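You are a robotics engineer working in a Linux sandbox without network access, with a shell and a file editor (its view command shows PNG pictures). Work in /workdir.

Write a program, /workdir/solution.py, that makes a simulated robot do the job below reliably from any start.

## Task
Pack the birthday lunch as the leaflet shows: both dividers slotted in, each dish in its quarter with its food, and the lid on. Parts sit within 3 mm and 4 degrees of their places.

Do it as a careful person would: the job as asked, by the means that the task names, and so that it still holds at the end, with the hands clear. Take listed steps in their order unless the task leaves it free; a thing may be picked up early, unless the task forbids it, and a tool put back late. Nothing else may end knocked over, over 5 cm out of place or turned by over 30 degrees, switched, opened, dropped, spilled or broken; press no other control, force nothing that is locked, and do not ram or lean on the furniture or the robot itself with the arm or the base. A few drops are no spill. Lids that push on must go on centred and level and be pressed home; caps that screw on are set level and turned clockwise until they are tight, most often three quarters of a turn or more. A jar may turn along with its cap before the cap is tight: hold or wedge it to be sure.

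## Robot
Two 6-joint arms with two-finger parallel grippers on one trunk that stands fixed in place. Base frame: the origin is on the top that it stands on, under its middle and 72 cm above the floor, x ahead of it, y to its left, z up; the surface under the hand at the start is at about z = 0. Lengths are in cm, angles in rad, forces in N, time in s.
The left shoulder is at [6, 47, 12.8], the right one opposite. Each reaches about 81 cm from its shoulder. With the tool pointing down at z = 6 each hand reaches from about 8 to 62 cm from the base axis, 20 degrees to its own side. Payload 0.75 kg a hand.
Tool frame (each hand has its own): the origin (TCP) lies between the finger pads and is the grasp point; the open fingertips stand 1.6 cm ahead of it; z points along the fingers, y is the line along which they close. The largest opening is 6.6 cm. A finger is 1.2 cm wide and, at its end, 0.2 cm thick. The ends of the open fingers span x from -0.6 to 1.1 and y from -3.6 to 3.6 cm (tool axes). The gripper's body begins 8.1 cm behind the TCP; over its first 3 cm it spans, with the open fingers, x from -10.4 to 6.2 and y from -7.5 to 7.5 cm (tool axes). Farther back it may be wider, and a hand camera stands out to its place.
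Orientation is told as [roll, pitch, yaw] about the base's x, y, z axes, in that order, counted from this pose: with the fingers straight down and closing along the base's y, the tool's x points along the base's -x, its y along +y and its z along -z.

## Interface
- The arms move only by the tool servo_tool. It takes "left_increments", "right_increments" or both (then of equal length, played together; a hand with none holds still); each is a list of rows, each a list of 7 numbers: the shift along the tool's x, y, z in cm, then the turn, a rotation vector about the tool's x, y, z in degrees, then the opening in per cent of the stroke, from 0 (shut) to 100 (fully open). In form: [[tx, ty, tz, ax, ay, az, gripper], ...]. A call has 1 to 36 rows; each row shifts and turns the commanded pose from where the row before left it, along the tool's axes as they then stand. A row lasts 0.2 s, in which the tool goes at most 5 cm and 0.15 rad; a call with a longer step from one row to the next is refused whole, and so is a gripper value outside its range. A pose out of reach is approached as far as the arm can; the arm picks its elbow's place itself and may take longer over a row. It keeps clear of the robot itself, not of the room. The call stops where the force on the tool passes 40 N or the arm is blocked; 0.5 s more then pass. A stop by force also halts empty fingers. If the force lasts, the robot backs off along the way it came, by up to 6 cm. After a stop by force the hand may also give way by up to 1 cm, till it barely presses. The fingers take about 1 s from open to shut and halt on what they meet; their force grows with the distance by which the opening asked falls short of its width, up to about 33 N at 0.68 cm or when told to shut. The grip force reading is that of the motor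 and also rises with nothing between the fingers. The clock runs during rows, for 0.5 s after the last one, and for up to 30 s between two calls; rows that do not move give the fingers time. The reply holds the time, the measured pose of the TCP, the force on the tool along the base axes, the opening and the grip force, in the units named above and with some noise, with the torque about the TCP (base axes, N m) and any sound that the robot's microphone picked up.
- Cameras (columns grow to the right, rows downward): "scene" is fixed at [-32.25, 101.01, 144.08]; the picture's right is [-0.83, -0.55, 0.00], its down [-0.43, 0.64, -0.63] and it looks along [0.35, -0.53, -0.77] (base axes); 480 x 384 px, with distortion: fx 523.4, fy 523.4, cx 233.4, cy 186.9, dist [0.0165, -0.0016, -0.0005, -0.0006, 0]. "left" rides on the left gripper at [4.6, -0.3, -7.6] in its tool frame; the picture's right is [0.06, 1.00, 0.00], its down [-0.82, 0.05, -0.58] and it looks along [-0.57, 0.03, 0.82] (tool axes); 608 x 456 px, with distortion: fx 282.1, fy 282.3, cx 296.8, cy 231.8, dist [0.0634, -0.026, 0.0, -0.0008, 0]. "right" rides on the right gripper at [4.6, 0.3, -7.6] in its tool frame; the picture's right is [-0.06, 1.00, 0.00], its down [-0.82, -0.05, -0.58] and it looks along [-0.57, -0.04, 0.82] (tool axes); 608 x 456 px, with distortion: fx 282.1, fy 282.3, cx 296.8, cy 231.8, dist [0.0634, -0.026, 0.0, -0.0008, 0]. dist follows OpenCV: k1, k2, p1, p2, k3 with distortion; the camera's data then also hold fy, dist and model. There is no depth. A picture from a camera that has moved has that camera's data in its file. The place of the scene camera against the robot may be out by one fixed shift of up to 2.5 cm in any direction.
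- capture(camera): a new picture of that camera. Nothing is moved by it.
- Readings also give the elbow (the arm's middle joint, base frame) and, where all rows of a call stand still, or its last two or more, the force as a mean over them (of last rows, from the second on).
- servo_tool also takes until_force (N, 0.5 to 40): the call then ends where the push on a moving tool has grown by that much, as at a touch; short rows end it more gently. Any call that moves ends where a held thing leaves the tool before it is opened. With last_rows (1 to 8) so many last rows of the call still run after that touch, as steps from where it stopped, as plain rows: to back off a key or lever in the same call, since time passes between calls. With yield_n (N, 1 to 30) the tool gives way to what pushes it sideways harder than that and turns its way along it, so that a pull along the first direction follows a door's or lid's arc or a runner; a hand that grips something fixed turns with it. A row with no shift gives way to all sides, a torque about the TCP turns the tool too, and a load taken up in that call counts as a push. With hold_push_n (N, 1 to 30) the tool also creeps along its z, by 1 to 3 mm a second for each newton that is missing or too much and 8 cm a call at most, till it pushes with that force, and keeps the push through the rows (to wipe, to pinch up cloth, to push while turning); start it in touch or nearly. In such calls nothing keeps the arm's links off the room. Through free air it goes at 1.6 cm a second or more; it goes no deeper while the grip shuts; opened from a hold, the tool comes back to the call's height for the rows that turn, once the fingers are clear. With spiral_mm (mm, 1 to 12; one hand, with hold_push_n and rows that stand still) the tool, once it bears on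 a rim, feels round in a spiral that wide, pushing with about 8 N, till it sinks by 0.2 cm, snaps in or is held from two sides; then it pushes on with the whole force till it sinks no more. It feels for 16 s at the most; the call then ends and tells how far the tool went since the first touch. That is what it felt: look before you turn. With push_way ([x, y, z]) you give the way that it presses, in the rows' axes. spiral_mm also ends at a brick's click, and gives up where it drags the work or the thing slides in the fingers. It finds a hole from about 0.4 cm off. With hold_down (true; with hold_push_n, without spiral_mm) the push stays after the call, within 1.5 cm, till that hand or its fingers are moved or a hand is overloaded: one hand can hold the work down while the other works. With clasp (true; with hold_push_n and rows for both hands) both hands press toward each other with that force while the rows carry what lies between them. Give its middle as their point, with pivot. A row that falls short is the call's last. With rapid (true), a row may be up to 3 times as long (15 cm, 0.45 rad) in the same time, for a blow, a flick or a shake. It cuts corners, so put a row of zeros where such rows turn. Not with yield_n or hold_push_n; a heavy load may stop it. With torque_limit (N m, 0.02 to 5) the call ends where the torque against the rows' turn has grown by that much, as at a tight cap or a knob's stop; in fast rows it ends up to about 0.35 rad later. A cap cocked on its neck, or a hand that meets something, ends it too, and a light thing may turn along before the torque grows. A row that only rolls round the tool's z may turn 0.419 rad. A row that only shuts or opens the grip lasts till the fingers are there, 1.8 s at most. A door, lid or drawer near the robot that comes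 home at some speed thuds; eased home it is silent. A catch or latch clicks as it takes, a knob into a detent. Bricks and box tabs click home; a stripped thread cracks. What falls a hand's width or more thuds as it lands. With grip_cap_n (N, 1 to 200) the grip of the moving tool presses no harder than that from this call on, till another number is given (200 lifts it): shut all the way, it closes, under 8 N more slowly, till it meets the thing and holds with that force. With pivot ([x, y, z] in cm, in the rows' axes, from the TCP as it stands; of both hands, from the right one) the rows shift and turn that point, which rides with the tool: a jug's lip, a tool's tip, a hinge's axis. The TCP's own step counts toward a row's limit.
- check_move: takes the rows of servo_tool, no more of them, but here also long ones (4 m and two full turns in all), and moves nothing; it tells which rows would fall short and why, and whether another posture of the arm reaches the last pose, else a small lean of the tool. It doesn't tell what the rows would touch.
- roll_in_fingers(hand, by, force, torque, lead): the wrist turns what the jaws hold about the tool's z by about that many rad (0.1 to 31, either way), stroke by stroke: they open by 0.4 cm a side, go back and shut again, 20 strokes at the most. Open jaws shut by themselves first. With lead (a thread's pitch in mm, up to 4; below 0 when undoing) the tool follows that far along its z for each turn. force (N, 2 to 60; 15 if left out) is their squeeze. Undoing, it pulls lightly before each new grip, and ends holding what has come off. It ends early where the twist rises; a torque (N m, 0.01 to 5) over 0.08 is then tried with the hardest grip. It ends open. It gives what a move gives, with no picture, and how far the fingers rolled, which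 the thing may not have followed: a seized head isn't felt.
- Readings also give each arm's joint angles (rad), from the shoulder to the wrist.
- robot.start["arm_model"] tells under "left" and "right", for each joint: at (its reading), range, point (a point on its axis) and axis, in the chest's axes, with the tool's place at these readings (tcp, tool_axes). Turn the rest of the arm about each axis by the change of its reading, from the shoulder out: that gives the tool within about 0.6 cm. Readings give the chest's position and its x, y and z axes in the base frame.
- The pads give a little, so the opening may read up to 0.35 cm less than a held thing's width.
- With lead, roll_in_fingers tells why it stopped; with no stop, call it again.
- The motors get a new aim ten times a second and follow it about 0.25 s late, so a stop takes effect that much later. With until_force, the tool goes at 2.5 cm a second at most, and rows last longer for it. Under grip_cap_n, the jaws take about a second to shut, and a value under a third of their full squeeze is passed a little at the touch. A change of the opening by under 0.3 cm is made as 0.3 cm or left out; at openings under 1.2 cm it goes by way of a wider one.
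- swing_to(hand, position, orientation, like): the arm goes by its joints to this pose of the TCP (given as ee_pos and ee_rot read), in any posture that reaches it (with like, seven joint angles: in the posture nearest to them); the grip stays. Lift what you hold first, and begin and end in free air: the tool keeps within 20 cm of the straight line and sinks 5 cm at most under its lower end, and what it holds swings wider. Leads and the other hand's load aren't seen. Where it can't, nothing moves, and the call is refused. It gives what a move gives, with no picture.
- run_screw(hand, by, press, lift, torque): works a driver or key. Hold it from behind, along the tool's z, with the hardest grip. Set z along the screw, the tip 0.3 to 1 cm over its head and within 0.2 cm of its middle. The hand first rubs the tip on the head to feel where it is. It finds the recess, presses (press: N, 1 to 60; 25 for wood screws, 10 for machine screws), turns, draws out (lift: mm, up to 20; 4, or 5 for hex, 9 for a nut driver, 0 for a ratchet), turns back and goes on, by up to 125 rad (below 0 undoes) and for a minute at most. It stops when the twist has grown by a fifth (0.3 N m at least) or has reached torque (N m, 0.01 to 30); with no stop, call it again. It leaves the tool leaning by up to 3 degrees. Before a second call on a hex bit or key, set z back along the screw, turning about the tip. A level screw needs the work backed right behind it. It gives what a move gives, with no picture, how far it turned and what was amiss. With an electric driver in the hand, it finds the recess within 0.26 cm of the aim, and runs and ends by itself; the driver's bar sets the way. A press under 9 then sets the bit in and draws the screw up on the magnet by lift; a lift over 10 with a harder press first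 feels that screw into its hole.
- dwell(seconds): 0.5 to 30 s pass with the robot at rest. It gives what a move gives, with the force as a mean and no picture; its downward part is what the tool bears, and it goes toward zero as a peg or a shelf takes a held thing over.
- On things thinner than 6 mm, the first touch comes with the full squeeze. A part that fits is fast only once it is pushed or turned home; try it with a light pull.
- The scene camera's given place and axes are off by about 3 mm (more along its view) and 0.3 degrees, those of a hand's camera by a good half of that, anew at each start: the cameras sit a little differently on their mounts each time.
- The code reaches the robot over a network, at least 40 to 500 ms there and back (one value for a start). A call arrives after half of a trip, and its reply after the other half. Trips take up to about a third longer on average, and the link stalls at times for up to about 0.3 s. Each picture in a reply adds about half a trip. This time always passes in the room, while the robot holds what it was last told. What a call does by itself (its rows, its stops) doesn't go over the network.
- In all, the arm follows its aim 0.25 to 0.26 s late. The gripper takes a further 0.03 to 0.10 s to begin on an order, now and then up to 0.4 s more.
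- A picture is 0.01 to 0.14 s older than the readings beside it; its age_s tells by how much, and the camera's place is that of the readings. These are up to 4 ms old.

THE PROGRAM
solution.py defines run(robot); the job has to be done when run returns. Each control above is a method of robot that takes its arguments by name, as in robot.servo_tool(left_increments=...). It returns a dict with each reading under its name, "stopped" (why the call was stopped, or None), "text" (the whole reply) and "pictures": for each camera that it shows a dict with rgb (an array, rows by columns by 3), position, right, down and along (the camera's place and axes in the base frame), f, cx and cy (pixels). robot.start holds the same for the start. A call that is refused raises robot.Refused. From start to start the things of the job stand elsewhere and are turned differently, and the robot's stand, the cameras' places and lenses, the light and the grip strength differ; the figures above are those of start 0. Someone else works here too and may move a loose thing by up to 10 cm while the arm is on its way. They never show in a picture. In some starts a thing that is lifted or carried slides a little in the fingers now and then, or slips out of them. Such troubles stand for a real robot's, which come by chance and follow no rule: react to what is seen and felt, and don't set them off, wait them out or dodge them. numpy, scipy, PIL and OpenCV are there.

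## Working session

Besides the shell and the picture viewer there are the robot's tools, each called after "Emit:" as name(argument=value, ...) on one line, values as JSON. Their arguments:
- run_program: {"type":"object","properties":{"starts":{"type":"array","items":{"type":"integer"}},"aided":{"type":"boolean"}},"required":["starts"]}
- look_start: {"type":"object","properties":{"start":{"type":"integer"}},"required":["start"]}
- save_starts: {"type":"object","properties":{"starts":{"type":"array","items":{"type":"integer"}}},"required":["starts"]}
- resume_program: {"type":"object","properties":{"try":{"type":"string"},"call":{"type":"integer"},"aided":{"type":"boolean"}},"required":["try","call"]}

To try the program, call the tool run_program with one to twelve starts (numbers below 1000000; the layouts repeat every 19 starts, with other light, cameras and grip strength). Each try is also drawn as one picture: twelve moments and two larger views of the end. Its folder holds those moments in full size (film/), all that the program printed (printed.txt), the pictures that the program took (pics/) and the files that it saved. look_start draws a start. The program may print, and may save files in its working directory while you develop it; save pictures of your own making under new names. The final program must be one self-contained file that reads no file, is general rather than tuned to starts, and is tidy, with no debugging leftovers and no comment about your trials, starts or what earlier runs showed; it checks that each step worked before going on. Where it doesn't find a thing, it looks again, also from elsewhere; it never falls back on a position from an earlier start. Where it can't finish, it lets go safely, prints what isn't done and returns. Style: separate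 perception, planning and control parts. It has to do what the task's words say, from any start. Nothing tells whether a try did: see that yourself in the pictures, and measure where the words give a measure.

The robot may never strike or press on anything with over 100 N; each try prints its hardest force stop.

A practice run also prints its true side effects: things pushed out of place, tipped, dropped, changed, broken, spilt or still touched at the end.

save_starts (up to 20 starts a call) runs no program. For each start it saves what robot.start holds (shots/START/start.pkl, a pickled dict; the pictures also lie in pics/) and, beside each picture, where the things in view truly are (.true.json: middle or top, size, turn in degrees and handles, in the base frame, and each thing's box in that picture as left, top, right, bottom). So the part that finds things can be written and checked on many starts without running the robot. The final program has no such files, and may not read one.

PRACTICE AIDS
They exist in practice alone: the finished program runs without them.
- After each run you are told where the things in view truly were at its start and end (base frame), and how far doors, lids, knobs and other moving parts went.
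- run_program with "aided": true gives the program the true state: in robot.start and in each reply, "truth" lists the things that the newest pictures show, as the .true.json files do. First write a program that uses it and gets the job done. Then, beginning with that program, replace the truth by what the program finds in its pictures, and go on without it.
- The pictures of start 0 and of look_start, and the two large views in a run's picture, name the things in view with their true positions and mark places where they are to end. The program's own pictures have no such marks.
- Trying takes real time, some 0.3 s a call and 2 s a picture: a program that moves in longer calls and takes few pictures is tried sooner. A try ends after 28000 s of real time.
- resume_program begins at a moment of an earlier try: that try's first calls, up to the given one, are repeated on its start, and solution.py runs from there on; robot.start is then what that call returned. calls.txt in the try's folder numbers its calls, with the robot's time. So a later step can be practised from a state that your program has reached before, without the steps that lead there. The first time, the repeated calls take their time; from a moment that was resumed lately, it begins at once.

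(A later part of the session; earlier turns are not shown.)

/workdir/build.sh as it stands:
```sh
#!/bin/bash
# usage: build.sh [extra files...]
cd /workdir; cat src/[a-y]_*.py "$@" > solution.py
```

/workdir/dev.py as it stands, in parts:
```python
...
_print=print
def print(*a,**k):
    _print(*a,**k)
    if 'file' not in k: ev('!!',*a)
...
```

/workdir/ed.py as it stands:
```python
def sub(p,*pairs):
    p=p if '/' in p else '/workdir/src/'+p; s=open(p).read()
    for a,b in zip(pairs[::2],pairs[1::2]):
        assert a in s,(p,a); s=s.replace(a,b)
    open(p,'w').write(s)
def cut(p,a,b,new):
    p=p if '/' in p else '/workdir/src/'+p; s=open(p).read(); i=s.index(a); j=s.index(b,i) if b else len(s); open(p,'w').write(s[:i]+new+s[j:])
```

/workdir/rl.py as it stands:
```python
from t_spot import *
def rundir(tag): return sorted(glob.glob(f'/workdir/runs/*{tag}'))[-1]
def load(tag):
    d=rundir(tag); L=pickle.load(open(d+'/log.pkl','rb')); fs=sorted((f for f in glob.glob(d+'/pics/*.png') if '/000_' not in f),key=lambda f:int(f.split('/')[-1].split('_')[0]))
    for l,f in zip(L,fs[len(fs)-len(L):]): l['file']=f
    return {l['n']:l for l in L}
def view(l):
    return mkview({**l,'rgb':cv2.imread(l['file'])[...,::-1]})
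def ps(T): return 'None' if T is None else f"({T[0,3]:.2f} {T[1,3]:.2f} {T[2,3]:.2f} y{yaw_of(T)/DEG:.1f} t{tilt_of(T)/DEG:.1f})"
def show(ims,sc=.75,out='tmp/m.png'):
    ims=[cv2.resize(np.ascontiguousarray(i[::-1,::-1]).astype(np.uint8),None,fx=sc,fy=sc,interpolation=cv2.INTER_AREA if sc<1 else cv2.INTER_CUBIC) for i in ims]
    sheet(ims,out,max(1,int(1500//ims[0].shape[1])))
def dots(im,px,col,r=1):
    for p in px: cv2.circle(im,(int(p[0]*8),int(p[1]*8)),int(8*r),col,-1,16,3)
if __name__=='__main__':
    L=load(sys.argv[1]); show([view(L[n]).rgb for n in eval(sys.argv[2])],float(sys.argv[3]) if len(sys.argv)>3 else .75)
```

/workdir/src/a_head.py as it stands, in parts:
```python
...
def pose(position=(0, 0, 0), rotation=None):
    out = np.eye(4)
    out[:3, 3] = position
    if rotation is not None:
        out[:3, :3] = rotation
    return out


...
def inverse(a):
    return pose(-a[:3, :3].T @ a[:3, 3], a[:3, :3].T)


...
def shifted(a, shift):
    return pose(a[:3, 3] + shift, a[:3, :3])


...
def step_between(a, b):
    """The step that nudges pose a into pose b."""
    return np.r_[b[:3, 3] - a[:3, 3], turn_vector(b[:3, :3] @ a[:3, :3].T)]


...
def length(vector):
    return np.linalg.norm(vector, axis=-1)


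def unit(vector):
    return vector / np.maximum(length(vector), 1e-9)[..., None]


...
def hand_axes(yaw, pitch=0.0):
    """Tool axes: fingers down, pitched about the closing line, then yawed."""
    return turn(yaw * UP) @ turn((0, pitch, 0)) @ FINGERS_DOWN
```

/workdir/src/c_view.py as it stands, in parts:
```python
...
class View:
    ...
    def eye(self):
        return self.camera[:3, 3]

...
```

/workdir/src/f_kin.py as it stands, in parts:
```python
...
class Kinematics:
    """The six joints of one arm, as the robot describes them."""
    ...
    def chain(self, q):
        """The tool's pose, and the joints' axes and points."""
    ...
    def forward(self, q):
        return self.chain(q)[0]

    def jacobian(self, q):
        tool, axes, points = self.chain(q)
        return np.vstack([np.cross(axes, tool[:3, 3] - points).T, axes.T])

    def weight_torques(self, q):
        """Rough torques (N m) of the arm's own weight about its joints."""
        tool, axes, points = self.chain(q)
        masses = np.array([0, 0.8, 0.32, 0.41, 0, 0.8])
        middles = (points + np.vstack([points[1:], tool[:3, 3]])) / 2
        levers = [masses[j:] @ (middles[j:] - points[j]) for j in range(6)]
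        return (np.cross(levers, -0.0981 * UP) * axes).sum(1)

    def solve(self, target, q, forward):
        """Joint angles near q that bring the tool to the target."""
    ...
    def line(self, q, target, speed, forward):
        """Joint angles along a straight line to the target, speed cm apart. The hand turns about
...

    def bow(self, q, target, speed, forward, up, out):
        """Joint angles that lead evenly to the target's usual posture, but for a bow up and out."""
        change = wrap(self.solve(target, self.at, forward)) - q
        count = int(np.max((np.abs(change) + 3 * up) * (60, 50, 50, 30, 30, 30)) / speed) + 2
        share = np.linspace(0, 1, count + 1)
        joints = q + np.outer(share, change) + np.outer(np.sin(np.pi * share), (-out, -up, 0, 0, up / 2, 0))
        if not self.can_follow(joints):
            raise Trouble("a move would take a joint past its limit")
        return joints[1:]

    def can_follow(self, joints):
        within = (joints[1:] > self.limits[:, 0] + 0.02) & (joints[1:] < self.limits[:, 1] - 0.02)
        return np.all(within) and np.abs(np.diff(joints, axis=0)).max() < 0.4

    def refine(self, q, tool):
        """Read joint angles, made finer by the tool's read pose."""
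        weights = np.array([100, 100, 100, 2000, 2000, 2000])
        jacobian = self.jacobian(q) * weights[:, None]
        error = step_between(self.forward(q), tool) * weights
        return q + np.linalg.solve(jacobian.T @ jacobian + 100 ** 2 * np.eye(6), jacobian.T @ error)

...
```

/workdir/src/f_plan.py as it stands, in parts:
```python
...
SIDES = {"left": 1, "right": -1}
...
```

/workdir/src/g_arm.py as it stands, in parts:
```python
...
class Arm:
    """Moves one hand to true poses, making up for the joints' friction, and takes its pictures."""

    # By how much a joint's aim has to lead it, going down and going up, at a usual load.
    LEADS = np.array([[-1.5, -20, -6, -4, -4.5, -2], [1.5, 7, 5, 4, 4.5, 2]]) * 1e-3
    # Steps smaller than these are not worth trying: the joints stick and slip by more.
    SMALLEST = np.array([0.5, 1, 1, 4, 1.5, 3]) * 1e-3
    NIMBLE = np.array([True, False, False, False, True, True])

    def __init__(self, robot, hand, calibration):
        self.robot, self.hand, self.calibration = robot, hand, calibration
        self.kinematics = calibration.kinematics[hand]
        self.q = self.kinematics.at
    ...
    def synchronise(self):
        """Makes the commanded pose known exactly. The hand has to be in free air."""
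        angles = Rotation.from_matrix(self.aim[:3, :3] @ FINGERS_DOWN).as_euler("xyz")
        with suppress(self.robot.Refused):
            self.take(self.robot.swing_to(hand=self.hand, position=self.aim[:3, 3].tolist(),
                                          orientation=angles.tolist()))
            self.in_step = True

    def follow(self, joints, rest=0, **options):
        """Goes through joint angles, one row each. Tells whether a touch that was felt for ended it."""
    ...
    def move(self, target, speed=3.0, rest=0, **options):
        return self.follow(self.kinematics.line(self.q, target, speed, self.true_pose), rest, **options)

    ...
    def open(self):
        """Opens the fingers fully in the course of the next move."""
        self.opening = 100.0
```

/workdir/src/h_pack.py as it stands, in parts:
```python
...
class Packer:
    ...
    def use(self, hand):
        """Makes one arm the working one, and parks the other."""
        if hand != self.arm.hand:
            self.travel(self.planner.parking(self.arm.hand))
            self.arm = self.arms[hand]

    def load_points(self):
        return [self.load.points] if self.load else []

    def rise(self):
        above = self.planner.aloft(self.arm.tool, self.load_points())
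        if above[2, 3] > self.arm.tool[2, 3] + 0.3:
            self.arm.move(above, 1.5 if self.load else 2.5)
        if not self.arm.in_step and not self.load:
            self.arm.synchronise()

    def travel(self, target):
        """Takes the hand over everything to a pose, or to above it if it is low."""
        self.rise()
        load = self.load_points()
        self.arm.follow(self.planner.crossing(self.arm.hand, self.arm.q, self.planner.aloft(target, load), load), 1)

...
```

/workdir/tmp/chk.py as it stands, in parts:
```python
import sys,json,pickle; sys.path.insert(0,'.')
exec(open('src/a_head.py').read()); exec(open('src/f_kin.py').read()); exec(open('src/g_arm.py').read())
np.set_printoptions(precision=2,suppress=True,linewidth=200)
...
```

Emit:
run_program(starts=[42,45,55], aided=true)

```text
start 42: the program ran to its end; ended at 194 s after 102 calls; force stops 0; side effects: none; picture: runs/025_start42/film.png
truly, at the start (base frame, cm): lacquer lunch case middle [27.2, -6.3, 2.8], turned -93.0 degrees; long divider middle [29.5, -25.0, 2.8], turned 0.0 degrees; short divider middle [29.5, -29.4, 2.8], turned 0.0 degrees; blue oblong dish middle [44.2, 30.3, 1.8], turned -102.0 degrees; green oblong dish middle [41.6, 18.1, 1.8], turned -102.0 degrees; white round dish middle [35.4, 28.1, 2.2], turned -102.0 degrees; pink round dish middle [32.8, 15.8, 2.2], turned -102.0 degrees; grilled salmon piece middle [27.5, 33.7, 1.8], turned 69.0 degrees; omelette slice middle [22.4, 38.9, 2.0], turned 93.0 degrees; omelette slice middle [18.3, 17.3, 2.0], turned 71.0 degrees; simmered pumpkin piece middle [32.7, 40.8, 1.9], turned -59.0 degrees; moulded rice middle [28.5, 22.6, 2.4], turned -102.0 degrees; lacquer lid middle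 [30.5, -43.5, 1.5], turned 0.0 degrees; cypress serving board middle [33.0, 24.5, 0.4], turned -102.0 degrees; birthday lunch leaflet middle [55.5, -5.0, 13.3], turned -90.0 degrees; divider stand middle [29.5, -27.2, 1.0], turned 0.0 degrees
truly, at the end (base frame, cm): lacquer lunch case middle [27.2, -6.3, 2.8], turned -93.0 degrees; long divider middle [29.5, -25.0, 2.8], turned 0.0 degrees; blue oblong dish middle [44.2, 30.3, 1.8], turned -102.0 degrees; green oblong dish middle [41.6, 18.1, 1.8], turned -102.0 degrees; white round dish middle [35.4, 28.1, 2.2], turned -102.0 degrees; pink round dish middle [32.8, 15.8, 2.2], turned -102.0 degrees; grilled salmon piece middle [27.5, 33.7, 1.8], turned 69.0 degrees; omelette slice middle [22.4, 38.9, 2.0], turned 93.0 degrees; omelette slice middle [18.3, 17.3, 2.0], turned 71.0 degrees; simmered pumpkin piece middle [32.7, 40.8, 1.9], turned -59.0 degrees; moulded rice middle [28.5, 22.6, 2.4], turned -102.0 degrees; lacquer lid middle [30.5, -43.5, 1.5], turned 0.0 degrees; cypress serving board middle [33.0, 24.5, 0.4], turned -102.0 degrees; divider stand middle [29.5, -27.2, 1.0], turned 0.0 degrees
 [1.9, 0.3, -0.1]
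right_moment: [0.02, 0.07, 0.02]
right_grip_width: 6.59
right_finger_force: 0.1
right_joint angles: [0.147, -0.463, 0.0, 2.251, 0.0, 1.367, 0.143]
right_elbow: [-2.0, -48.19, 42.31]
chest position: [-0.02, -0.02, 12.8]
chest axes: [[1.0, 0.0, 0.0], [0.0, 1.0, 0.0], [0.0, 0.0, 1.0]]
[0.4, -0.6, 0.0]
right_moment: [0.04, -0.01, 0.0]
right_grip_width: 6.59
right_finger_force: 0.0
right_joint angles: [0.143, -0.469, 0.0, 2.258, 0.0, 1.363, 0.141]
right_elbow: [-2.18, -48.21, 42.29]
chest position: [-0.02, -0.02, 12.8]
chest axes: [[1.0, 0.0, 0.0], [0.0, 1.0, 0.0], [0.0, 0.0, 1.0]]
calls 102 t 193.9

start 45: the program ran to its end; ended at 231 s after 102 calls; force stops 0; side effects: none; picture: runs/025_start45/film.png
truly, at the start (base frame, cm): lacquer lunch case middle [26.9, -8.5, 2.8], turned -89.0 degrees; long divider middle [29.5, -25.0, 2.8], turned 0.0 degrees; short divider middle [29.5, -29.4, 2.8], turned 0.0 degrees; blue oblong dish middle [44.2, 30.3, 1.8], turned -102.0 degrees; green oblong dish middle [41.6, 18.1, 1.8], turned -102.0 degrees; white round dish middle [35.4, 28.1, 2.2], turned -102.0 degrees; pink round dish middle [32.8, 15.8, 2.2], turned -102.0 degrees; grilled salmon piece middle [26.6, 33.5, 1.8], turned -53.0 degrees; omelette slice middle [17.0, 34.6, 1.2], turned 78.0 degrees; omelette slice middle [10.8, 15.5, 1.2], turned 121.0 degrees; simmered pumpkin piece middle [35.4, 40.2, 1.9], turned -123.0 degrees; moulded rice middle [27.2, 25.3, 2.4], turned -65.0 degrees; lacquer lid middle [30.5, -43.5, 1.5], turned 0.0 degrees; birthday lunch leaflet middle [55.5, -5.0, 13.3], turned -90.0 degrees; cypress serving board middle [33.0, 24.5, 0.4], turned -102.0 degrees; divider stand middle [29.5, -27.2, 1.0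], turned 0.0 degrees
truly, at the end (base frame, cm): lacquer lunch case middle [26.9, -8.5, 2.8], turned -89.0 degrees; long divider middle [29.5, -25.0, 2.8], turned 0.0 degrees; short divider middle [29.5, -29.4, 2.8], turned 0.0 degrees; blue oblong dish middle [44.2, 30.3, 1.8], turned -102.0 degrees; green oblong dish middle [41.6, 18.1, 1.8], turned -102.0 degrees; white round dish middle [35.4, 28.1, 2.2], turned -102.0 degrees; pink round dish middle [32.8, 15.8, 2.2], turned -102.0 degrees; grilled salmon piece middle [26.6, 33.5, 1.8], turned -53.0 degrees; omelette slice middle [17.0, 34.6, 1.2], turned 78.0 degrees; omelette slice middle [10.8, 15.5, 1.2], turned 121.0 degrees; simmered pumpkin piece middle [35.4, 40.2, 1.9], turned -123.0 degrees; moulded rice middle [27.2, 25.3, 2.4], turned -65.0 degrees; lacquer lid middle [30.5, -43.5, 1.5], turned 0.0 degrees; cypress serving board middle [33.0, 24.5, 0.4], turned -102.0 degrees; divider stand middle [29.5, -27.2, 1.0], turned 0.0 degrees
force: [2.4, 0.2, 1.6]
right_moment: [0.0, 0.04, 0.03]
right_grip_width: 6.6
right_finger_force: 0.0
right_joint angles: [0.154, -0.452, 0.0, 2.25, 0.0, 1.36, 0.152]
right_elbow: [-1.69, -48.2, 42.4]
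chest position: [-0.01, -0.01, 12.8]
chest axes: [[1.0, 0.0, 0.0], [0.0, 1.0, 0.0], [0.0, 0.0, 1.0]]
0.7, 1.2, -1.0]
right_moment: [-0.02, -0.03, -0.01]
right_grip_width: 6.6
right_finger_force: 0.0
right_joint angles: [0.147, -0.461, 0.0, 2.255, 0.0, 1.356, 0.147]
right_elbow: [-1.9, -48.21, 42.31]
chest position: [-0.01, -0.01, 12.8]
chest axes: [[1.0, 0.0, 0.0], [0.0, 1.0, 0.0], [0.0, 0.0, 1.0]]
calls 102 t 231.0

start 55: the program ran to its end; ended at 209 s after 102 calls; force stops 0; side effects: none; picture: runs/025_start55/film.png
truly, at the start (base frame, cm): lacquer lunch case middle [27.3, -10.3, 2.8], turned -90.0 degrees; long divider middle [29.5, -30.0, 2.8], turned 0.0 degrees; short divider middle [29.5, -34.4, 2.8], turned 0.0 degrees; blue oblong dish middle [44.2, 25.4, 1.8], turned -103.0 degrees; green oblong dish middle [41.3, 13.3, 1.8], turned -103.0 degrees; white round dish middle [35.4, 23.4, 2.2], turned -103.0 degrees; pink round dish middle [32.5, 11.3, 2.2], turned -103.0 degrees; grilled salmon piece middle [25.7, 30.4, 1.8], turned -103.0 degrees; omelette slice middle [22.5, 32.9, 2.0], turned 23.0 degrees; omelette slice middle [13.4, 11.9, 1.2], turned 5.0 degrees; simmered pumpkin piece middle [32.2, 31.9, 2.3], turned -103.0 degrees; moulded rice middle [26.1, 23.7, 2.4], turned -29.0 degrees; lacquer lid middle [30.5, -48.5, 1.5], turned 0.0 degrees; cypress serving board middle [32.9, 19.9, 0.4], turned -103.0 degrees; divider stand middle [29.5, -32.2, 1.0], turned 0.0 degrees; birthday lunch leaflet middle [56.7, -11.4, 13.3], turned -92.0 degrees
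truly, at the end (base frame, cm): lacquer lunch case middle [27.3, -10.3, 2.8], turned -90.0 degrees; long divider middle [29.5, -30.0, 2.8], turned 0.0 degrees; short divider middle [29.5, -34.4, 2.8], turned 0.0 degrees; blue oblong dish middle [44.2, 25.4, 1.8], turned -103.0 degrees; green oblong dish middle [41.3, 13.3, 1.8], turned -103.0 degrees; white round dish middle [35.4, 23.4, 2.2], turned -103.0 degrees; pink round dish middle [32.5, 11.3, 2.2], turned -103.0 degrees; grilled salmon piece middle [25.7, 30.4, 1.8], turned -103.0 degrees; omelette slice middle [22.5, 32.9, 2.0], turned 23.0 degrees; omelette slice middle [13.4, 11.9, 1.2], turned 5.0 degrees; simmered pumpkin piece middle [32.2, 31.9, 2.3], turned -103.0 degrees; moulded rice middle [26.1, 23.7, 2.4], turned -29.0 degrees; lacquer lid middle [30.5, -48.5, 1.5], turned 0.0 degrees; divider stand middle [29.5, -32.2, 1.0], turned 0.0 degrees; cypress serving board middle [32.9, 19.9, 0.4], turned -103.0 degrees
[2.3, 0.6, 1.0]
right_moment: [0.04, 0.05, -0.01]
right_grip_width: 6.6
right_finger_force: 0.0
right_joint angles: [0.148, -0.463, 0.0, 2.257, -0.002, 1.356, 0.148]
right_elbow: [-2.0, -48.22, 42.29]
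chest position: [0.01, -0.0, 12.82]
chest axes: [[1.0, 0.0, 0.0], [0.0, 1.0, 0.0], [0.0, 0.0, 1.0]]
 [0.8, 0.1, 0.3]
right_moment: [0.03, 0.01, 0.0]
right_grip_width: 6.6
right_finger_force: 0.1
right_joint angles: [0.147, -0.468, 0.0, 2.264, -0.003, 1.353, 0.148]
right_elbow: [-2.09, -48.19, 42.28]
chest position: [0.01, -0.0, 12.82]
chest axes: [[1.0, 0.0, 0.0], [0.0, 1.0, 0.0], [0.0, 0.0, 1.0]]
calls 102 t 209.0
```

```bash
cd /workdir && cat > tmp/t.py <<'EOF'
from rl import *
for d in sorted(glob.glob('runs/025_*')):
    am,ch,S=pickle.load(open(d+'/sends.pkl','rb'))
    for hand in SIDES:
        k=Kinematics(am[hand],np.array(ch)); print(d,hand)
        S2=[s for s in S if s[0]==hand]
        st=[s for s in S2 if s[1]=='start'][0]; print('  start aim-read',step_between(st[5],st[2])*[1,1,1,1e3,1e3,1e3])
        for s in S2:
            if s[1]=='sync': print('  sync aim-read',step_between(s[5],s[2])*[1,1,1,1e3,1e3,1e3], 'joint',(k.refine(s[3],s[2])-s[3])*1e3)
        P=[s for s in S2 if s[1] in (1,-1)]
        for rep in (0,1):
            rows=[];T=[];J=[];H=[]
            for a,b in list(zip(P[::2],P[1::2]))[rep*8:rep*8+8]:
                la,lb=[k.solve(s[2],s[3],k.forward)-s[3] for s in (a,b)]
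                rows.append((la+lb)/2); H.append((la-lb)/2); T.append(k.weight_torques(a[3])); J.append(a[3])
            rows=np.array(rows)*1e3; H=np.array(H)*1e3
            print('  rep',rep,'bias mean',rows.mean(0),'sd',rows.std(0),'half',H.mean(0))
            if rep==0: print('     sh',rows[:,1],'el',rows[:,2],'wr',rows[:,4]); 
        print('     tq',np.array(T)[:,1],np.array(T)[:,2])
EOF
./py tmp/t.py
```

```text
runs/025_start42 left
  start aim-read [-0.    0.   -0.   -0.   -0.    0.01]
  sync aim-read [-0.01  0.02  0.18 -3.02 -3.99  0.05] joint [ 0.01 -4.11 -0.24 -0.43 -0.61  0.03]
  sync aim-read [  0.38   0.18   0.56  10.77 -18.22  -2.33] joint [  1.43  -7.71 -13.05  -4.82   0.08   0.92]
  rep 0 bias mean [ -0.99 -14.23  -6.62   0.74  -0.93  -0.41] sd [3.15 6.57 2.59 0.93 3.72 3.47] half [ 1.34 11.67  4.21  2.83  4.22  2.85]
     sh [-13.34 -13.67  -2.91 -12.56 -24.32 -18.98 -20.73  -7.37] el [-11.32  -6.99  -5.54  -1.94  -5.71  -6.85  -5.53  -9.11] wr [ 4.1  -2.61 -6.25 -6.49 -0.66  1.33  3.25 -0.14]
  rep 1 bias mean [  0.16 -11.63  -7.72  -0.79  -1.51   0.11] sd [2.95 6.24 3.66 0.95 2.45 2.35] half [ 1.86 10.13  4.97  2.04  4.1   2.36]
     tq [4.99 5.   1.94 4.41 7.92 6.55 6.58 2.97] [3.42 3.43 3.45 3.41 3.64 3.55 3.54 3.4 ]
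runs/025_start42 right
  start aim-read [ -6.47 -32.98  -6.03  13.02 -17.82  -4.53]
  rep 0 bias mean [  1.06 -15.79  -3.56   0.15  -2.06   0.49] sd [3.16 5.79 6.19 2.37 4.97 3.79] half [ 2.02 10.45  6.46  2.73  3.89  4.01]
     sh [-14.25 -15.66 -10.64  -7.72 -27.11 -22.22 -14.02 -14.69] el [  0.86  -5.74   0.93 -10.7    1.86   4.14 -14.48  -5.36] wr [-9.19  1.69 -5.04 -0.21 -5.47 -6.71  6.26  2.18]
  rep 1 bias mean [  0.17 -12.44  -5.85  -1.1   -3.87   1.06] sd [3.1  8.39 4.81 1.11 3.39 3.1 ] half [1.91 9.82 6.16 2.67 4.61 2.81]
     tq [4.96 4.88 1.9  4.51 8.   6.53 6.63 2.96] [3.46 3.41 3.43 3.44 3.66 3.59 3.58 3.39]
runs/025_start45 left
  start aim-read [ 0. -0.  0.  0.  0. -0.]
  sync aim-read [-0.02  0.01  0.12 -4.01 -2.98 -1.96] joint [ 0.12 -3.83  1.05  0.22 -2.19 -1.8 ]
  sync aim-read [  0.35   0.26   0.67  11.83 -28.15  -5.51] joint [ -3.55 -15.35  -9.9   -2.6   -5.19  -8.07]
  rep 0 bias mean [ -0.56 -13.7   -7.6   -0.14  -0.21  -1.  ] sd [3.1  4.24 2.45 0.97 3.63 4.05] half [1.47 9.61 5.93 1.95 4.52 2.16]
     sh [-13.42 -10.05  -9.18 -12.89 -21.4  -17.81 -16.27  -8.55] el [ -7.72  -4.67  -6.41  -7.07 -11.21  -9.46 -10.35  -3.89] wr [-0.25 -6.17  0.48 -3.6   2.71  4.81  3.64 -3.27]
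  rep 1 bias mean [ -0.64 -12.44  -8.71  -1.09  -0.03  -2.24] sd [2.08 5.05 2.36 1.54 2.21 2.86] half [ 2.1  10.6   6.48  1.86  2.9   2.53]
     tq [4.96 4.88 1.91 4.41 7.97 6.52 6.56 2.86] [3.44 3.45 3.46 3.42 3.67 3.55 3.56 3.4 ]
runs/025_start45 right
  start aim-read [ -6.17 -31.94  -6.07  12.   -18.83  -2.53]
  rep 0 bias mean [  1.64 -13.01  -9.97  -0.01   0.68   1.12] sd [3.18 5.44 2.42 0.98 3.03 2.77] half [ 1.93 12.    5.99  3.34  3.76  2.96]
     sh [-14.31 -14.83  -7.08  -6.77 -23.18 -15.89 -15.37  -6.68] el [ -7.06 -11.16 -11.23 -12.94  -5.83 -12.29 -11.02  -8.22] wr [-2.98  2.79  6.11 -0.18 -2.56  3.82 -0.24 -1.3 ]
  rep 1 bias mean [ -0.51 -12.04  -8.1    0.74  -0.9   -0.62] sd [2.65 5.47 3.23 1.04 1.87 2.93] half [ 1.45 12.4   5.13  2.55  3.36  1.58]
     tq [4.98 4.96 2.   4.32 8.   6.55 6.6  2.93] [3.45 3.46 3.46 3.41 3.65 3.57 3.57 3.41]
runs/025_start55 left
  start aim-read [ 0.  0.  0.  0.  0. -0.]
  sync aim-read [-0.02 -0.01  0.26 -6.01 -2.97  1.06] joint [-0.15 -3.7  -3.41  1.44  0.54  1.15]
  sync aim-read [  0.41   0.27   0.81  17.66 -31.72   3.82] joint [  0.13 -19.57 -11.74  -7.06  -4.39   6.62]
  rep 0 bias mean [  0.29 -13.59  -7.2   -0.04  -0.74   1.78] sd [1.17 5.5  2.29 1.66 1.65 1.92] half [ 1.7  11.92  3.69  3.07  4.94  0.56]
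     sh [-15.08 -12.14  -2.12 -12.49 -20.57 -16.77 -19.44 -10.13] el [-4.93 -8.96 -8.87 -4.59 -9.85 -9.53 -3.76 -7.1 ] wr [-0.21 -0.24  0.55 -3.76  1.39 -1.55 -2.66  0.55]
  rep 1 bias mean [  0.11 -14.3   -8.22  -0.31   0.55   0.61] sd [0.72 5.1  2.16 1.02 2.14 1.81] half [ 1.64 10.7   6.08  2.65  2.98  2.03]
     tq [4.96 4.93 1.96 4.38 7.99 6.57 6.59 2.93] [3.43 3.43 3.44 3.4  3.65 3.57 3.56 3.41]
runs/025_start55 right
  start aim-read [ -3.49 -26.15  -8.32   9.99 -15.82  -2.51]
  rep 0 bias mean [  0.52 -14.22  -6.92   1.18  -0.5   -0.1 ] sd [1.94 4.62 1.97 1.73 2.36 2.86] half [ 2.19 10.54  7.63  2.44  3.48  2.22]
     sh [-15.64 -16.23  -6.32 -11.26 -20.82 -16.26 -18.34  -8.84] el [-5.8  -3.53 -6.94 -8.91 -9.14 -8.92 -7.45 -4.64] wr [-0.81 -4.46  2.2   2.03  1.25  0.34 -0.69 -3.86]
  rep 1 bias mean [ -1.55 -13.1   -8.77   0.26   0.07  -2.35] sd [2.42 5.53 2.08 1.78 2.73 3.33] half [ 1.71 11.97  6.95  2.58  3.75  2.38]
     tq [4.94 4.96 1.92 4.41 7.99 6.58 6.57 2.94] [3.42 3.43 3.44 3.41 3.65 3.56 3.57 3.41]
```

```bash
cd /workdir && cat > x4.py <<'EOF'
def main(pk):
    L,R=pk.arms['left'],pk.arms['right']; k=L.kinematics
    def probe(tag):
        pk.use('left'); pk.travel(pose((30,5,12),hand_axes(0))); q=L.q.copy(); b=[]
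        for sg in (1,-1):
            L.follow(np.array([q-sg*0.05,q-sg*0.05,q-sg*0.025,q]),1); b.append(k.solve(L.aim,L.q,k.forward)-L.q)
        _print(tag,np.mean(b,0)*1e3); pk.use('right')
    probe('first'); probe('again')
    R.synchronise(); probe('after right swing')
    pk.travel(pose((12,-10,8),hand_axes(0)))
    R.move(pose((12,-10,0),hand_axes(0)),0.5,until_force=10); _print(R.reading['stopped']); R.move(pose((12,-10,8),hand_axes(0)))
    probe('after right touch')
    L.synchronise(); probe('after left sync')
    pk.use('left'); pk.travel(pose((30,5,12),hand_axes(0))); L.synchronise()
    for d in np.arange(4,13,1.0):
        T=shifted(L.aim,d*unit(np.array([24,-42,0.]))); st=inverse(L.aim)@T
        out=PX.check_move(left_increments=[[*st[:3,3],0,0,0,100]])
        _print(round(length(T[:3,3]-k.wrist_back*T[:3,2]-k.shoulder),2),[l for l in out['text'].split('\n') if not l.startswith(('left_','right_','chest','time'))][0][:90])
EOF
./build.sh dev.py x4.py && ./py -c "import solution" && rm -f events.txt
```

```text
(no output)
```

Emit:
run_program(starts=[42], aided=true)

```text
start 42: the program ran to its end; ended at 70 s after 46 calls; force stops 0; side effects: none; picture: runs/026_start42/film.png
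truly, at the start (base frame, cm): lacquer lunch case middle [27.2, -6.3, 2.8], turned -93.0 degrees; long divider middle [29.5, -25.0, 2.8], turned 0.0 degrees; short divider middle [29.5, -29.4, 2.8], turned 0.0 degrees; blue oblong dish middle [44.2, 30.3, 1.8], turned -102.0 degrees; green oblong dish middle [41.6, 18.1, 1.8], turned -102.0 degrees; white round dish middle [35.4, 28.1, 2.2], turned -102.0 degrees; pink round dish middle [32.8, 15.8, 2.2], turned -102.0 degrees; grilled salmon piece middle [27.5, 33.7, 1.8], turned 69.0 degrees; omelette slice middle [22.4, 38.9, 2.0], turned 93.0 degrees; omelette slice middle [18.3, 17.3, 2.0], turned 71.0 degrees; simmered pumpkin piece middle [32.7, 40.8, 1.9], turned -59.0 degrees; moulded rice middle [28.5, 22.6, 2.4], turned -102.0 degrees; lacquer lid middle [30.5, -43.5, 1.5], turned 0.0 degrees; cypress serving board middle [33.0, 24.5, 0.4], turned -102.0 degrees; birthday lunch leaflet middle [55.5, -5.0, 13.3], turned -90.0 degrees; divider stand middle [29.5, -27.2, 1.0], turned 0.0 degrees
truly, at the end (base frame, cm): lacquer lunch case middle [27.2, -6.3, 2.8], turned -93.0 degrees; long divider middle [29.5, -25.0, 2.8], turned 0.0 degrees; short divider middle [29.5, -29.4, 2.8], turned 0.0 degrees; blue oblong dish middle [44.2, 30.3, 1.8], turned -102.0 degrees; green oblong dish middle [41.6, 18.1, 1.8], turned -102.0 degrees; white round dish middle [35.4, 28.1, 2.2], turned -102.0 degrees; pink round dish middle [32.8, 15.8, 2.2], turned -102.0 degrees; grilled salmon piece middle [27.5, 33.7, 1.8], turned 69.0 degrees; omelette slice middle [22.4, 38.9, 2.0], turned 93.0 degrees; omelette slice middle [18.3, 17.3, 2.0], turned 71.0 degrees; simmered pumpkin piece middle [32.7, 40.8, 1.9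], turned -59.0 degrees; moulded rice middle [28.5, 22.6, 2.4], turned -102.0 degrees; lacquer lid middle [30.5, -43.5, 1.5], turned 0.0 degrees; cypress serving board middle [33.0, 24.5, 0.4], turned -102.0 degrees; divider stand middle [29.5, -27.2, 1.0], turned 0.0 degrees; birthday lunch leaflet middle [55.5, -5.0, 13.3], turned -90.0 degrees
first [  4.94 -20.36 -10.14  -2.18   1.61   3.25]
again [ -2.85 -16.76  -9.73  -1.49  -0.24  -2.16]
after right swing [  3.9  -21.71  -4.39   1.86  -3.42   0.67]
stopped in row 14 (right hand): the force on the tool changed by as much as was asked; the commanded pose now lies on the row's line, as far along as the tool got
after right touch [ -0.27 -35.23  28.51  -0.16 -23.84  -3.32]
after left sync [ -1.08 -23.99  -1.26  -0.48  -2.5   -3.17]
56.03 every row is in reach
56.96 every row is in reach
57.9 every row is in reach
58.85 every row is in reach
59.79 every row is in reach
60.74 every row is in reach
61.69 left hand would fall short: row 1 (row 1: the arm is stretched; short by 1.2 cm and 0.0 ra
62.64 left hand would fall short: row 1 (row 1: the arm is stretched; short by 2.2 cm and 0.0 ra
63.59 left hand would fall short: row 1 (row 1: the arm is stretched; short by 3.2 cm and 0.0 ra
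calls 46 t 69.0
```

```bash
cd /workdir && cat > tmp/e.py <<'EOF'
from ed import *
sub('src/h_pack.py','''        """Makes one arm the working one, and parks the other."""
''','''        """Makes one arm the working one, and parks the other. A stop of either arm resets the aims of both."""
''','''            self.arm = self.arms[hand]

''','''            self.arm = self.arms[hand]
            self.arm.synchronise()

''','''            self.arm.move(above, 1.5 if self.load else 2.5)
''','''            self.arm.follow(self.arm.kinematics.lift(self.arm.q, above, 1.5 if self.load else 2.5, self.arm.true_pose))
''')
sub('src/g_arm.py','[[-1.5, -20, -6, -4, -4.5, -2], [1.5, 7, 5, 4, 4.5, 2]]','[[-1.8, -30, -12.5, -2.6, -4, -2.4], [1.8, -5, -1.5, 2.6, 4, 2.4]]')
sub('src/f_kin.py','''    def bow(self''','''    def lift(self, q, target, speed, forward):
        """Joint angles that raise the tool to a target, or else as high by the shoulder alone."""
        with suppress(Trouble):
            return self.line(q, target, speed, forward)
        rise = target[2, 3] - forward(q)[2, 3]
        return q + np.outer(np.linspace(0, rise, int(rise / speed) + 2)[1:], np.eye(6)[1] / self.jacobian(q)[2, 1])

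    def bow(self''','''        return np.all(within) and np.abs(np.diff(joints, axis=0)).max() < 0.4
''','''        spare = [self.upper_arm + self.forearm - length(self.chain(q)[2][4] - self.shoulder) for q in joints]
        return np.all(within) and np.abs(np.diff(joints, axis=0)).max() < 0.4 and min(spare) > min(0.8, spare[0] - 0.01)
''')
EOF
./py tmp/e.py
for t in "44 40 104" "40 40 112"; do set -- $t; echo == $1; awk -v a=$2 -v b=$3 '$1>=a && $1<=b' runs/024_start$1/events.txt | cut -c1-200 | head -12; done; echo == 44 lid; awk '$1>=845' runs/024_start44/events.txt | cut -c1-180; echo == 46 lid;  awk '$1>=576' runs/024_start46/events.txt | cut -c1-180 | head -14
```

```text
== 44
40   confirm 0.59/0.65 [-0.   -0.07 -0.    0.  ]
45   confirm 0.58/0.65 [0.   0.02 0.   0.07]
48   took r goal cost 0.6 pitch 0 w 0.38
49   inhand firm [0. 0. 0. 0. 0. 0.] true(29.2 -35.7 7.8 y0.0 t0) (29.31 -35.67 7.10 y-0.4 t0.1)
51   inhand firm [0. 0. 0. 0. 0. 0.] true(24.6 -24.8 7.6 y84.0 t0) (24.41 -24.32 7.04 y84.2 t0.1)
54   inhand firm [0. 0. 0. 0. 0. 0.] true(26.7 -16.5 7.0 y85.0 t3) (26.36 -15.95 6.99 y84.3 t3.6)
55   steady True 0 [-0.05  0.02  0.08  0.17 -0.11  0.27]
59 !! long divider: the long divider met nothing to bear on
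62   inhand firm [0. 0. 0. 0. 0. 0.] true(26.9 -16.7 7.9 y85.0 t0) (26.79 -16.38 7.19 y84.7 t0.1)
68   leads r [-2 -8  0 -1 -3 -3] [ -1 -13  -4   1 -10   3]
72 locate long divider r 0.52/1.00 (11.48 -0.39 0.01 y60.4 t0.0) true(11.7 -0.6 0.0 y61.0 t0)
74   confirm 0.52/0.66 [-0.01  0.01  0.   -0.08]
== 40
42   confirm 0.87/0.77 [-0.01 -0.01  0.01  0.02]
45   took r goal cost 0.5 pitch 0 w 0.37
46   inhand firm [0. 0. 0. 0. 0. 0.] true(29.6 -24.8 7.2 y0.0 t0) (29.58 -25.00 7.34 y0.3 t0.2)
48   inhand firm [0. 0. 0. 0. 0. 0.] true(27.0 -12.1 6.3 y-93.0 t3) (26.73 -12.26 7.19 y-92.0 t0.3)
51   inhand firm [0. 0. 0. 0. 0. 0.] true(26.9 -5.8 6.3 y-92.0 t1) (26.49 -5.92 6.75 y-92.4 t3.2)
52   steady True 0 [ 0.02 -0.05 -0.06 -0.16  0.16 -0.13]
56 !! long divider: the long divider did not go all the way down
59   inhand firm [0. 0. 0. 0. 0. 0.] true(27.0 -6.2 6.9 y-92.0 t5) (26.64 -6.52 8.27 y-92.3 t0.6)
66   steady False 5 [-0.05 -0.2   0.05 -0.62  0.24  0.04]
70   leads r [  0  -6  -3   2 -20  -1] [ 0 -1  6  0 -7 -4]
74 locate long divider r 0.78/0.98 (11.66 -5.20 0.01 y-90.1 t0.1) true(11.9 -5.0 0.0 y-90.0 t0)
76   confirm 0.66/0.78 [-0.04  0.    0.   -0.1 ]
== 44 lid
845 locate lid r 0.69/0.73 (30.00 -53.69 0.00 y-0.2 t0.3) true(30.5 -53.5 0.0 y0.0 t0)
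851   confirm 0.67/0.52 [-0.05  0.05 -0.03 -0.04]
858   confirm 0.72/0.44 [-0.    0.08 -0.    0.05]
861   took r goal cost 0.0 pitch 0 w 1.57
862   inhand firm [0. 0. 0. 0. 0. 0.] true(30.5 -53.2 7.1 y0.0 t0) (29.99 -53.20 7.12 y-0.2 t0.2)
864   inhand firm [0. 0. 0. 0. 0. 0.] true(26.6 -16.4 6.7 y85.0 t1) (26.28 -16.39 6.94 y84.8 t0.5)
868   steady True 3 [-0.02  0.09  0.05 -0.27  0.11 -0.01]
870   pressed (26.51 -16.41 4.95 y84.5 t0.5) [-0.5  0.   1.7] stopped in row 4 (right hand): the force on the tool changed by as much as was asked; the commanded pose now lies on t
873   leads r [-3 -8 -3  2  1 -1] [ -1 -10  -3   1   2   3]
877 seated lid r 0.73/0.68 (26.52 -16.46 5.00 y84.3 t1.2) true(26.8 -16.4 4.9 y85.0 t0)
877   home False [0.09 0.1  0.24 1.18] (-0.03 0.09 5.00 y179.8 t1.2)
879   confirm 0.74/0.50 [-0.08  0.04 -0.01  0.3 ]
888   confirm 0.73/0.44 [-0.01 -0.01 -0.01 -0.04]
891   took r goal cost 0.0 pitch 0 w 1.57
892   inhand firm [0. 0. 0. 0. 0. 0.] true(26.7 -16.6 6.9 y85.0 t0) (26.40 -16.60 7.17 y84.6 t0.4)
894   inhand firm [0. 0. 0. 0. 0. 0.] true(26.8 -16.4 7.1 y85.0 t0) (26.48 -16.42 7.22 y84.6 t0.1)
896   steady True 1 [ 0.02  0.01  0.02  0.24  0.05 -0.01]
898   pressed (26.56 -16.45 4.98 y84.6 t0.5) [-0.5 -0.6 -0.4] stopped in row 4 (right hand): the force on the tool changed by as much as was asked; the commanded pose now lies on t
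901   leads r [ -1 -14  -7   0   0  -3] [ 1 -7 -4 -2 -6  2]
905 seated lid r 0.75/0.68 (26.58 -16.49 5.01 y84.2 t1.3) true(26.8 -16.5 4.9 y85.0 t0)
905   home False [0.16 0.11 0.25 1.29] (-0.01 0.16 5.01 y179.7 t1.3)
907   confirm 0.73/0.49 [-0.08  0.03 -0.03  0.3 ]
911   confirm 0.70/0.44 [-0.    0.02  0.02 -0.01]
914   took r relay cost 0.0 pitch 0 w 1.57
915   inhand firm [0. 0. 0. 0. 0. 0.] true(26.8 -16.5 7.0 y85.0 t0) (26.50 -16.44 7.18 y85.1 t0.5)
924   leads r [ -4 -12  -2   2   0  -4] [  0 -10  -6  -2  -8  -1]
930 locate lid r 0.66/0.70 (29.88 -53.86 -0.00 y-0.8 t0.2) true(30.5 -53.7 0.0 y-1.0 t0)
936   confirm 0.68/0.52 [ 0.04  0.03 -0.04  0.11]
940   confirm 0.71/0.44 [ 0.03  0.02  0.02 -0.01]
944   took r goal cost 0.0 pitch 0 w 1.57
945   inhand firm [0. 0. 0. 0. 0. 0.] true(30.6 -53.7 7.2 y0.0 t0) (30.04 -53.79 7.35 y-0.1 t0.7)
947   inhand firm [0. 0. 0. 0. 0. 0.] true(26.8 -16.5 6.9 y84.0 t0) (26.50 -16.58 6.98 y84.6 t0.0)
949   steady True 1 [ 0.    0.    0.02 -0.18  0.19  0.22]
951   pressed (26.58 -16.47 4.96 y84.5 t0.1) [ 0.5 -0.9 -1.3] stopped in row 4 (right hand): the force on the tool changed by as much as was asked; the commanded pose now lies on t
954   leads r [ -4  -8 -10   0   3  -1] [  2 -12  -9  -2  -4   0]
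958 seated lid r 0.74/0.68 (26.64 -16.51 4.99 y84.2 t1.2) true(26.9 -16.5 4.9 y85.0 t0)
958   home True [0.18 0.09 0.25 1.25] (0.02 0.17 4.99 y179.8 t1.2)
== 46 lid
576 locate lid r 0.74/0.71 (31.10 -23.38 0.02 y0.1 t0.1) true(30.5 -23.5 0.0 y0.0 t0)
584   confirm 0.95/0.52 [0.11 0.07 0.04 0.26]
592   confirm 0.74/0.59 [-0.07  0.02 -0.04 -0.  ]
597   took r goal cost 4.7 pitch 35 w 1.55
598   inhand firm [0. 0. 0. 0. 0. 0.] true(30.4 -23.5 7.0 y0.0 t0) (31.01 -23.31 7.24 y-0.1 t1.1)
600   inhand firm [0. 0. 0. 0. 0. 0.] true(29.0 15.4 6.6 y89.0 t1) (29.32 15.44 6.94 y89.9 t0.6)
611   steady False 10 [ 0.02 -0.02 -0.14 -0.37 -0.03  0.08]
613 !! lid: the lid did not go all the way down
616   inhand firm [0. 0. 0. 0. 0. 0.] true(28.8 15.4 7.6 y89.0 t3) (29.11 15.59 8.57 y90.3 t3.5)
623   steady False 5 [ 0.07  0.52 -0.13  2.04 -0.26 -1.04]
627   leads r [-10 -13  -4   2 -12 -20] [ -6 -16  10  16  13 -12]
633 locate lid r 0.75/0.71 (30.68 -22.74 0.01 y-0.1 t0.1) true(30.2 -22.9 0.0 y0.0 t0)
639   confirm 0.82/0.55 [ 0.02  0.13  0.05 -0.04]
648   confirm 0.69/0.42 [-0.   -0.   -0.02  0.12]
```

```bash
cd /workdir && awk '$1>=502 && $1<=684' runs/024_start52/events.txt | grep -v "confirm\|leads" | cut -c1-170; awk '$1>=736 && $1<=742' runs/024_start41/events.txt | cut -c1-170
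```

```text
502 locate pumpkin l 0.66/1.00 (21.10 17.54 0.80 y4.1 t0.0) true(21.5 17.4 0.8 y94.0 t0)
511   took l relay cost 6.2 pitch 0 w 2.98
512   inhand firm [-0.01  0.01  0.02 -0.04 -0.27  0.16] true(21.4 17.3 7.1 y94.0 t0) (21.07 17.39 7.05 y3.2 t0.4)
522 locate pumpkin r 0.80/0.97 (11.47 -0.04 0.00 y-0.1 t0.0) true(12.0 -0.2 0.0 y90.0 t0)
533   took r goal cost 1.2 pitch 6 w 2.98
534   inhand firm [-0.04 -0.   -0.01 -0.01  0.08 -0.14] true(12.0 -0.1 7.2 y90.0 t0) (11.34 0.04 7.23 y0.3 t0.5)
536   inhand firm [-0.    0.01  0.01  0.02  0.08  0.26] true(32.9 -8.9 9.9 y-90.0 t1) (32.22 -8.88 10.15 y179.4 t0.2)
539   inhand firm [ 0.   -0.02 -0.    0.04  0.06  0.12] true(32.8 -10.7 3.0 y-90.0 t1) (32.23 -10.74 3.15 y179.4 t0.2)
540   steady True 0 [ 0.02  0.03 -0.01  0.07 -0.15 -0.18]
546 locate pumpkin r 0.67/0.94 (32.16 -10.78 0.61 y0.3 t0.1) true(32.8 -10.8 1.0 y-90.0 t0)
546   home False [0.14 0.39 0.59 0.06] (5.72 4.64 0.61 y90.6 t0.1)
556   took r goal cost 3.3 pitch 6 w 2.98
557   inhand firm [-0.19  0.   -0.03  0.01 -0.07 -0.03] true(32.9 -10.8 7.7 y-91.0 t0) (32.18 -11.03 7.40 y-1.2 t0.3)
560   inhand firm [ 0.15  0.02 -0.09  0.    0.2   0.14] true(33.0 -8.9 10.4 y-180.0 t1) (32.22 -8.92 10.22 y-90.4 t0.2)
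563   inhand firm [ 0.04 -0.03 -0.08  0.03  0.25  0.14] true(33.0 -10.8 3.5 y180.0 t0) (32.27 -10.81 3.34 y-90.9 t0.4)
564   steady True 0 [ 0.03 -0.02 -0.06 -0.33 -0.02  0.26]
570 locate pumpkin r 0.69/0.93 (32.26 -10.72 0.61 y0.1 t0.1) true(32.9 -10.7 1.0 y-180.0 t0)
570   home False [0.21 0.39 0.39 0.06] (5.65 4.75 0.61 y90.4 t0.1)
580   took r goal cost 4.0 pitch 6 w 2.96
581   inhand firm [-0.22 -0.01 -0.04  0.01 -0.08  0.17] true(33.0 -10.8 7.6 y179.0 t0) (32.31 -11.10 7.36 y-1.0 t0.3)
584   inhand firm [ 0.15  0.03 -0.1  -0.01  0.27  0.16] true(33.1 -8.8 10.5 y90.0 t0) (32.37 -8.78 10.38 y-90.5 t0.6)
587   inhand firm [ 0.05 -0.03 -0.09  0.05  0.23  0.14] true(32.9 -10.7 3.2 y90.0 t0) (32.21 -10.72 3.12 y-90.8 t0.3)
591   steady True 3 [ 0.04  0.02  0.08 -0.05 -0.06  0.06]
597 locate pumpkin r 0.69/0.93 (32.26 -10.86 0.61 y-89.5 t0.0) true(32.9 -10.8 1.0 y90.0 t0)
597   home False [0.08 0.39 0.84 0.05] (5.79 4.75 0.61 y0.8 t0.0)
608   took r goal cost 3.5 pitch 6 w 2.98
609   inhand firm [-0.18 -0.02 -0.04 -0.02 -0.13  0.26] true(33.0 -11.0 7.6 y90.0 t0) (32.33 -11.34 7.26 y-91.0 t0.4)
612   inhand firm [ 0.17  0.03 -0.11 -0.02  0.24  0.32] true(33.2 -8.9 10.4 y0.0 t0) (32.39 -8.92 10.22 y179.3 t0.4)
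615   inhand firm [ 0.04 -0.02 -0.08  0.04  0.24 -0.03] true(33.0 -10.8 3.3 y0.0 t0) (32.32 -10.89 3.19 y179.3 t0.3)
617   steady True 1 [-0.04 -0.03 -0.09 -0.24 -0.41 -0.07]
623 locate pumpkin r 0.68/0.96 (32.19 -10.73 0.61 y0.2 t0.0) true(32.9 -10.7 1.0 y0.0 t0)
623   home False [0.19 0.39 0.49 0.04] (5.66 4.68 0.61 y90.5 t0.0)
633   took r goal cost 3.1 pitch 6 w 2.98
634   inhand firm [-0.2  -0.02 -0.05  0.   -0.09  0.1 ] true(32.8 -10.7 7.6 y-1.0 t0) (32.15 -11.00 7.30 y-2.0 t0.1)
637   inhand firm [ 0.16  0.03 -0.1  -0.    0.25  0.07] true(33.2 -8.8 10.4 y-89.0 t0) (32.39 -8.82 10.25 y-90.4 t0.2)
640   inhand firm [ 0.03 -0.01 -0.08  0.05  0.13 -0.  ] true(33.0 -10.7 3.2 y-90.0 t1) (32.29 -10.73 3.10 y-90.8 t0.1)
644   steady True 3 [ 0.02  0.01 -0.03  0.05 -0.04  0.19]
650 locate pumpkin r 0.68/0.94 (32.33 -10.76 0.61 y0.1 t0.0) true(33.0 -10.7 1.0 y-90.0 t0)
650   home False [0.2  0.39 0.4  0.05] (5.68 4.81 0.61 y90.4 t0.0)
663   took r goal cost 4.0 pitch 0 w 2.98
664   inhand firm [ 0.07 -0.02 -0.14 -0.    0.26  0.28] true(33.3 -10.8 7.6 y-91.0 t0) (32.62 -10.67 7.45 y-2.4 t0.2)
666   inhand firm [ 0.05  0.01 -0.1  -0.02  0.23 -0.17] true(30.8 -11.1 7.3 y-89.0 t0) (30.16 -11.06 7.21 y-0.2 t0.3)
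671   inhand firm [-0.02 -0.01 -0.03  0.   -0.17 -0.28] true(32.9 -11.0 3.0 y-89.0 t0) (32.28 -10.94 2.95 y0.1 t0.1)
676   steady True 4 [ 0.01 -0.02  0.09 -0.38 -0.12 -0.28]
682 locate pumpkin r 0.75/0.92 (32.26 -10.89 1.00 y-0.7 t0.0) true(32.9 -10.9 1.0 y-91.0 t0)
682   home True [0.13 0.   0.38 0.04] (5.97 4.75 1.00 y89.6 t0.0)
738 locate salmon r 0.83/0.93 (32.24 4.21 0.61 y-93.8 t0.0) true(32.0 4.2 1.0 y-93.0 t0)
738   home False [0.16 0.39 1.57 0.04] (-5.94 4.89 0.61 y1.6 t0.0)
```

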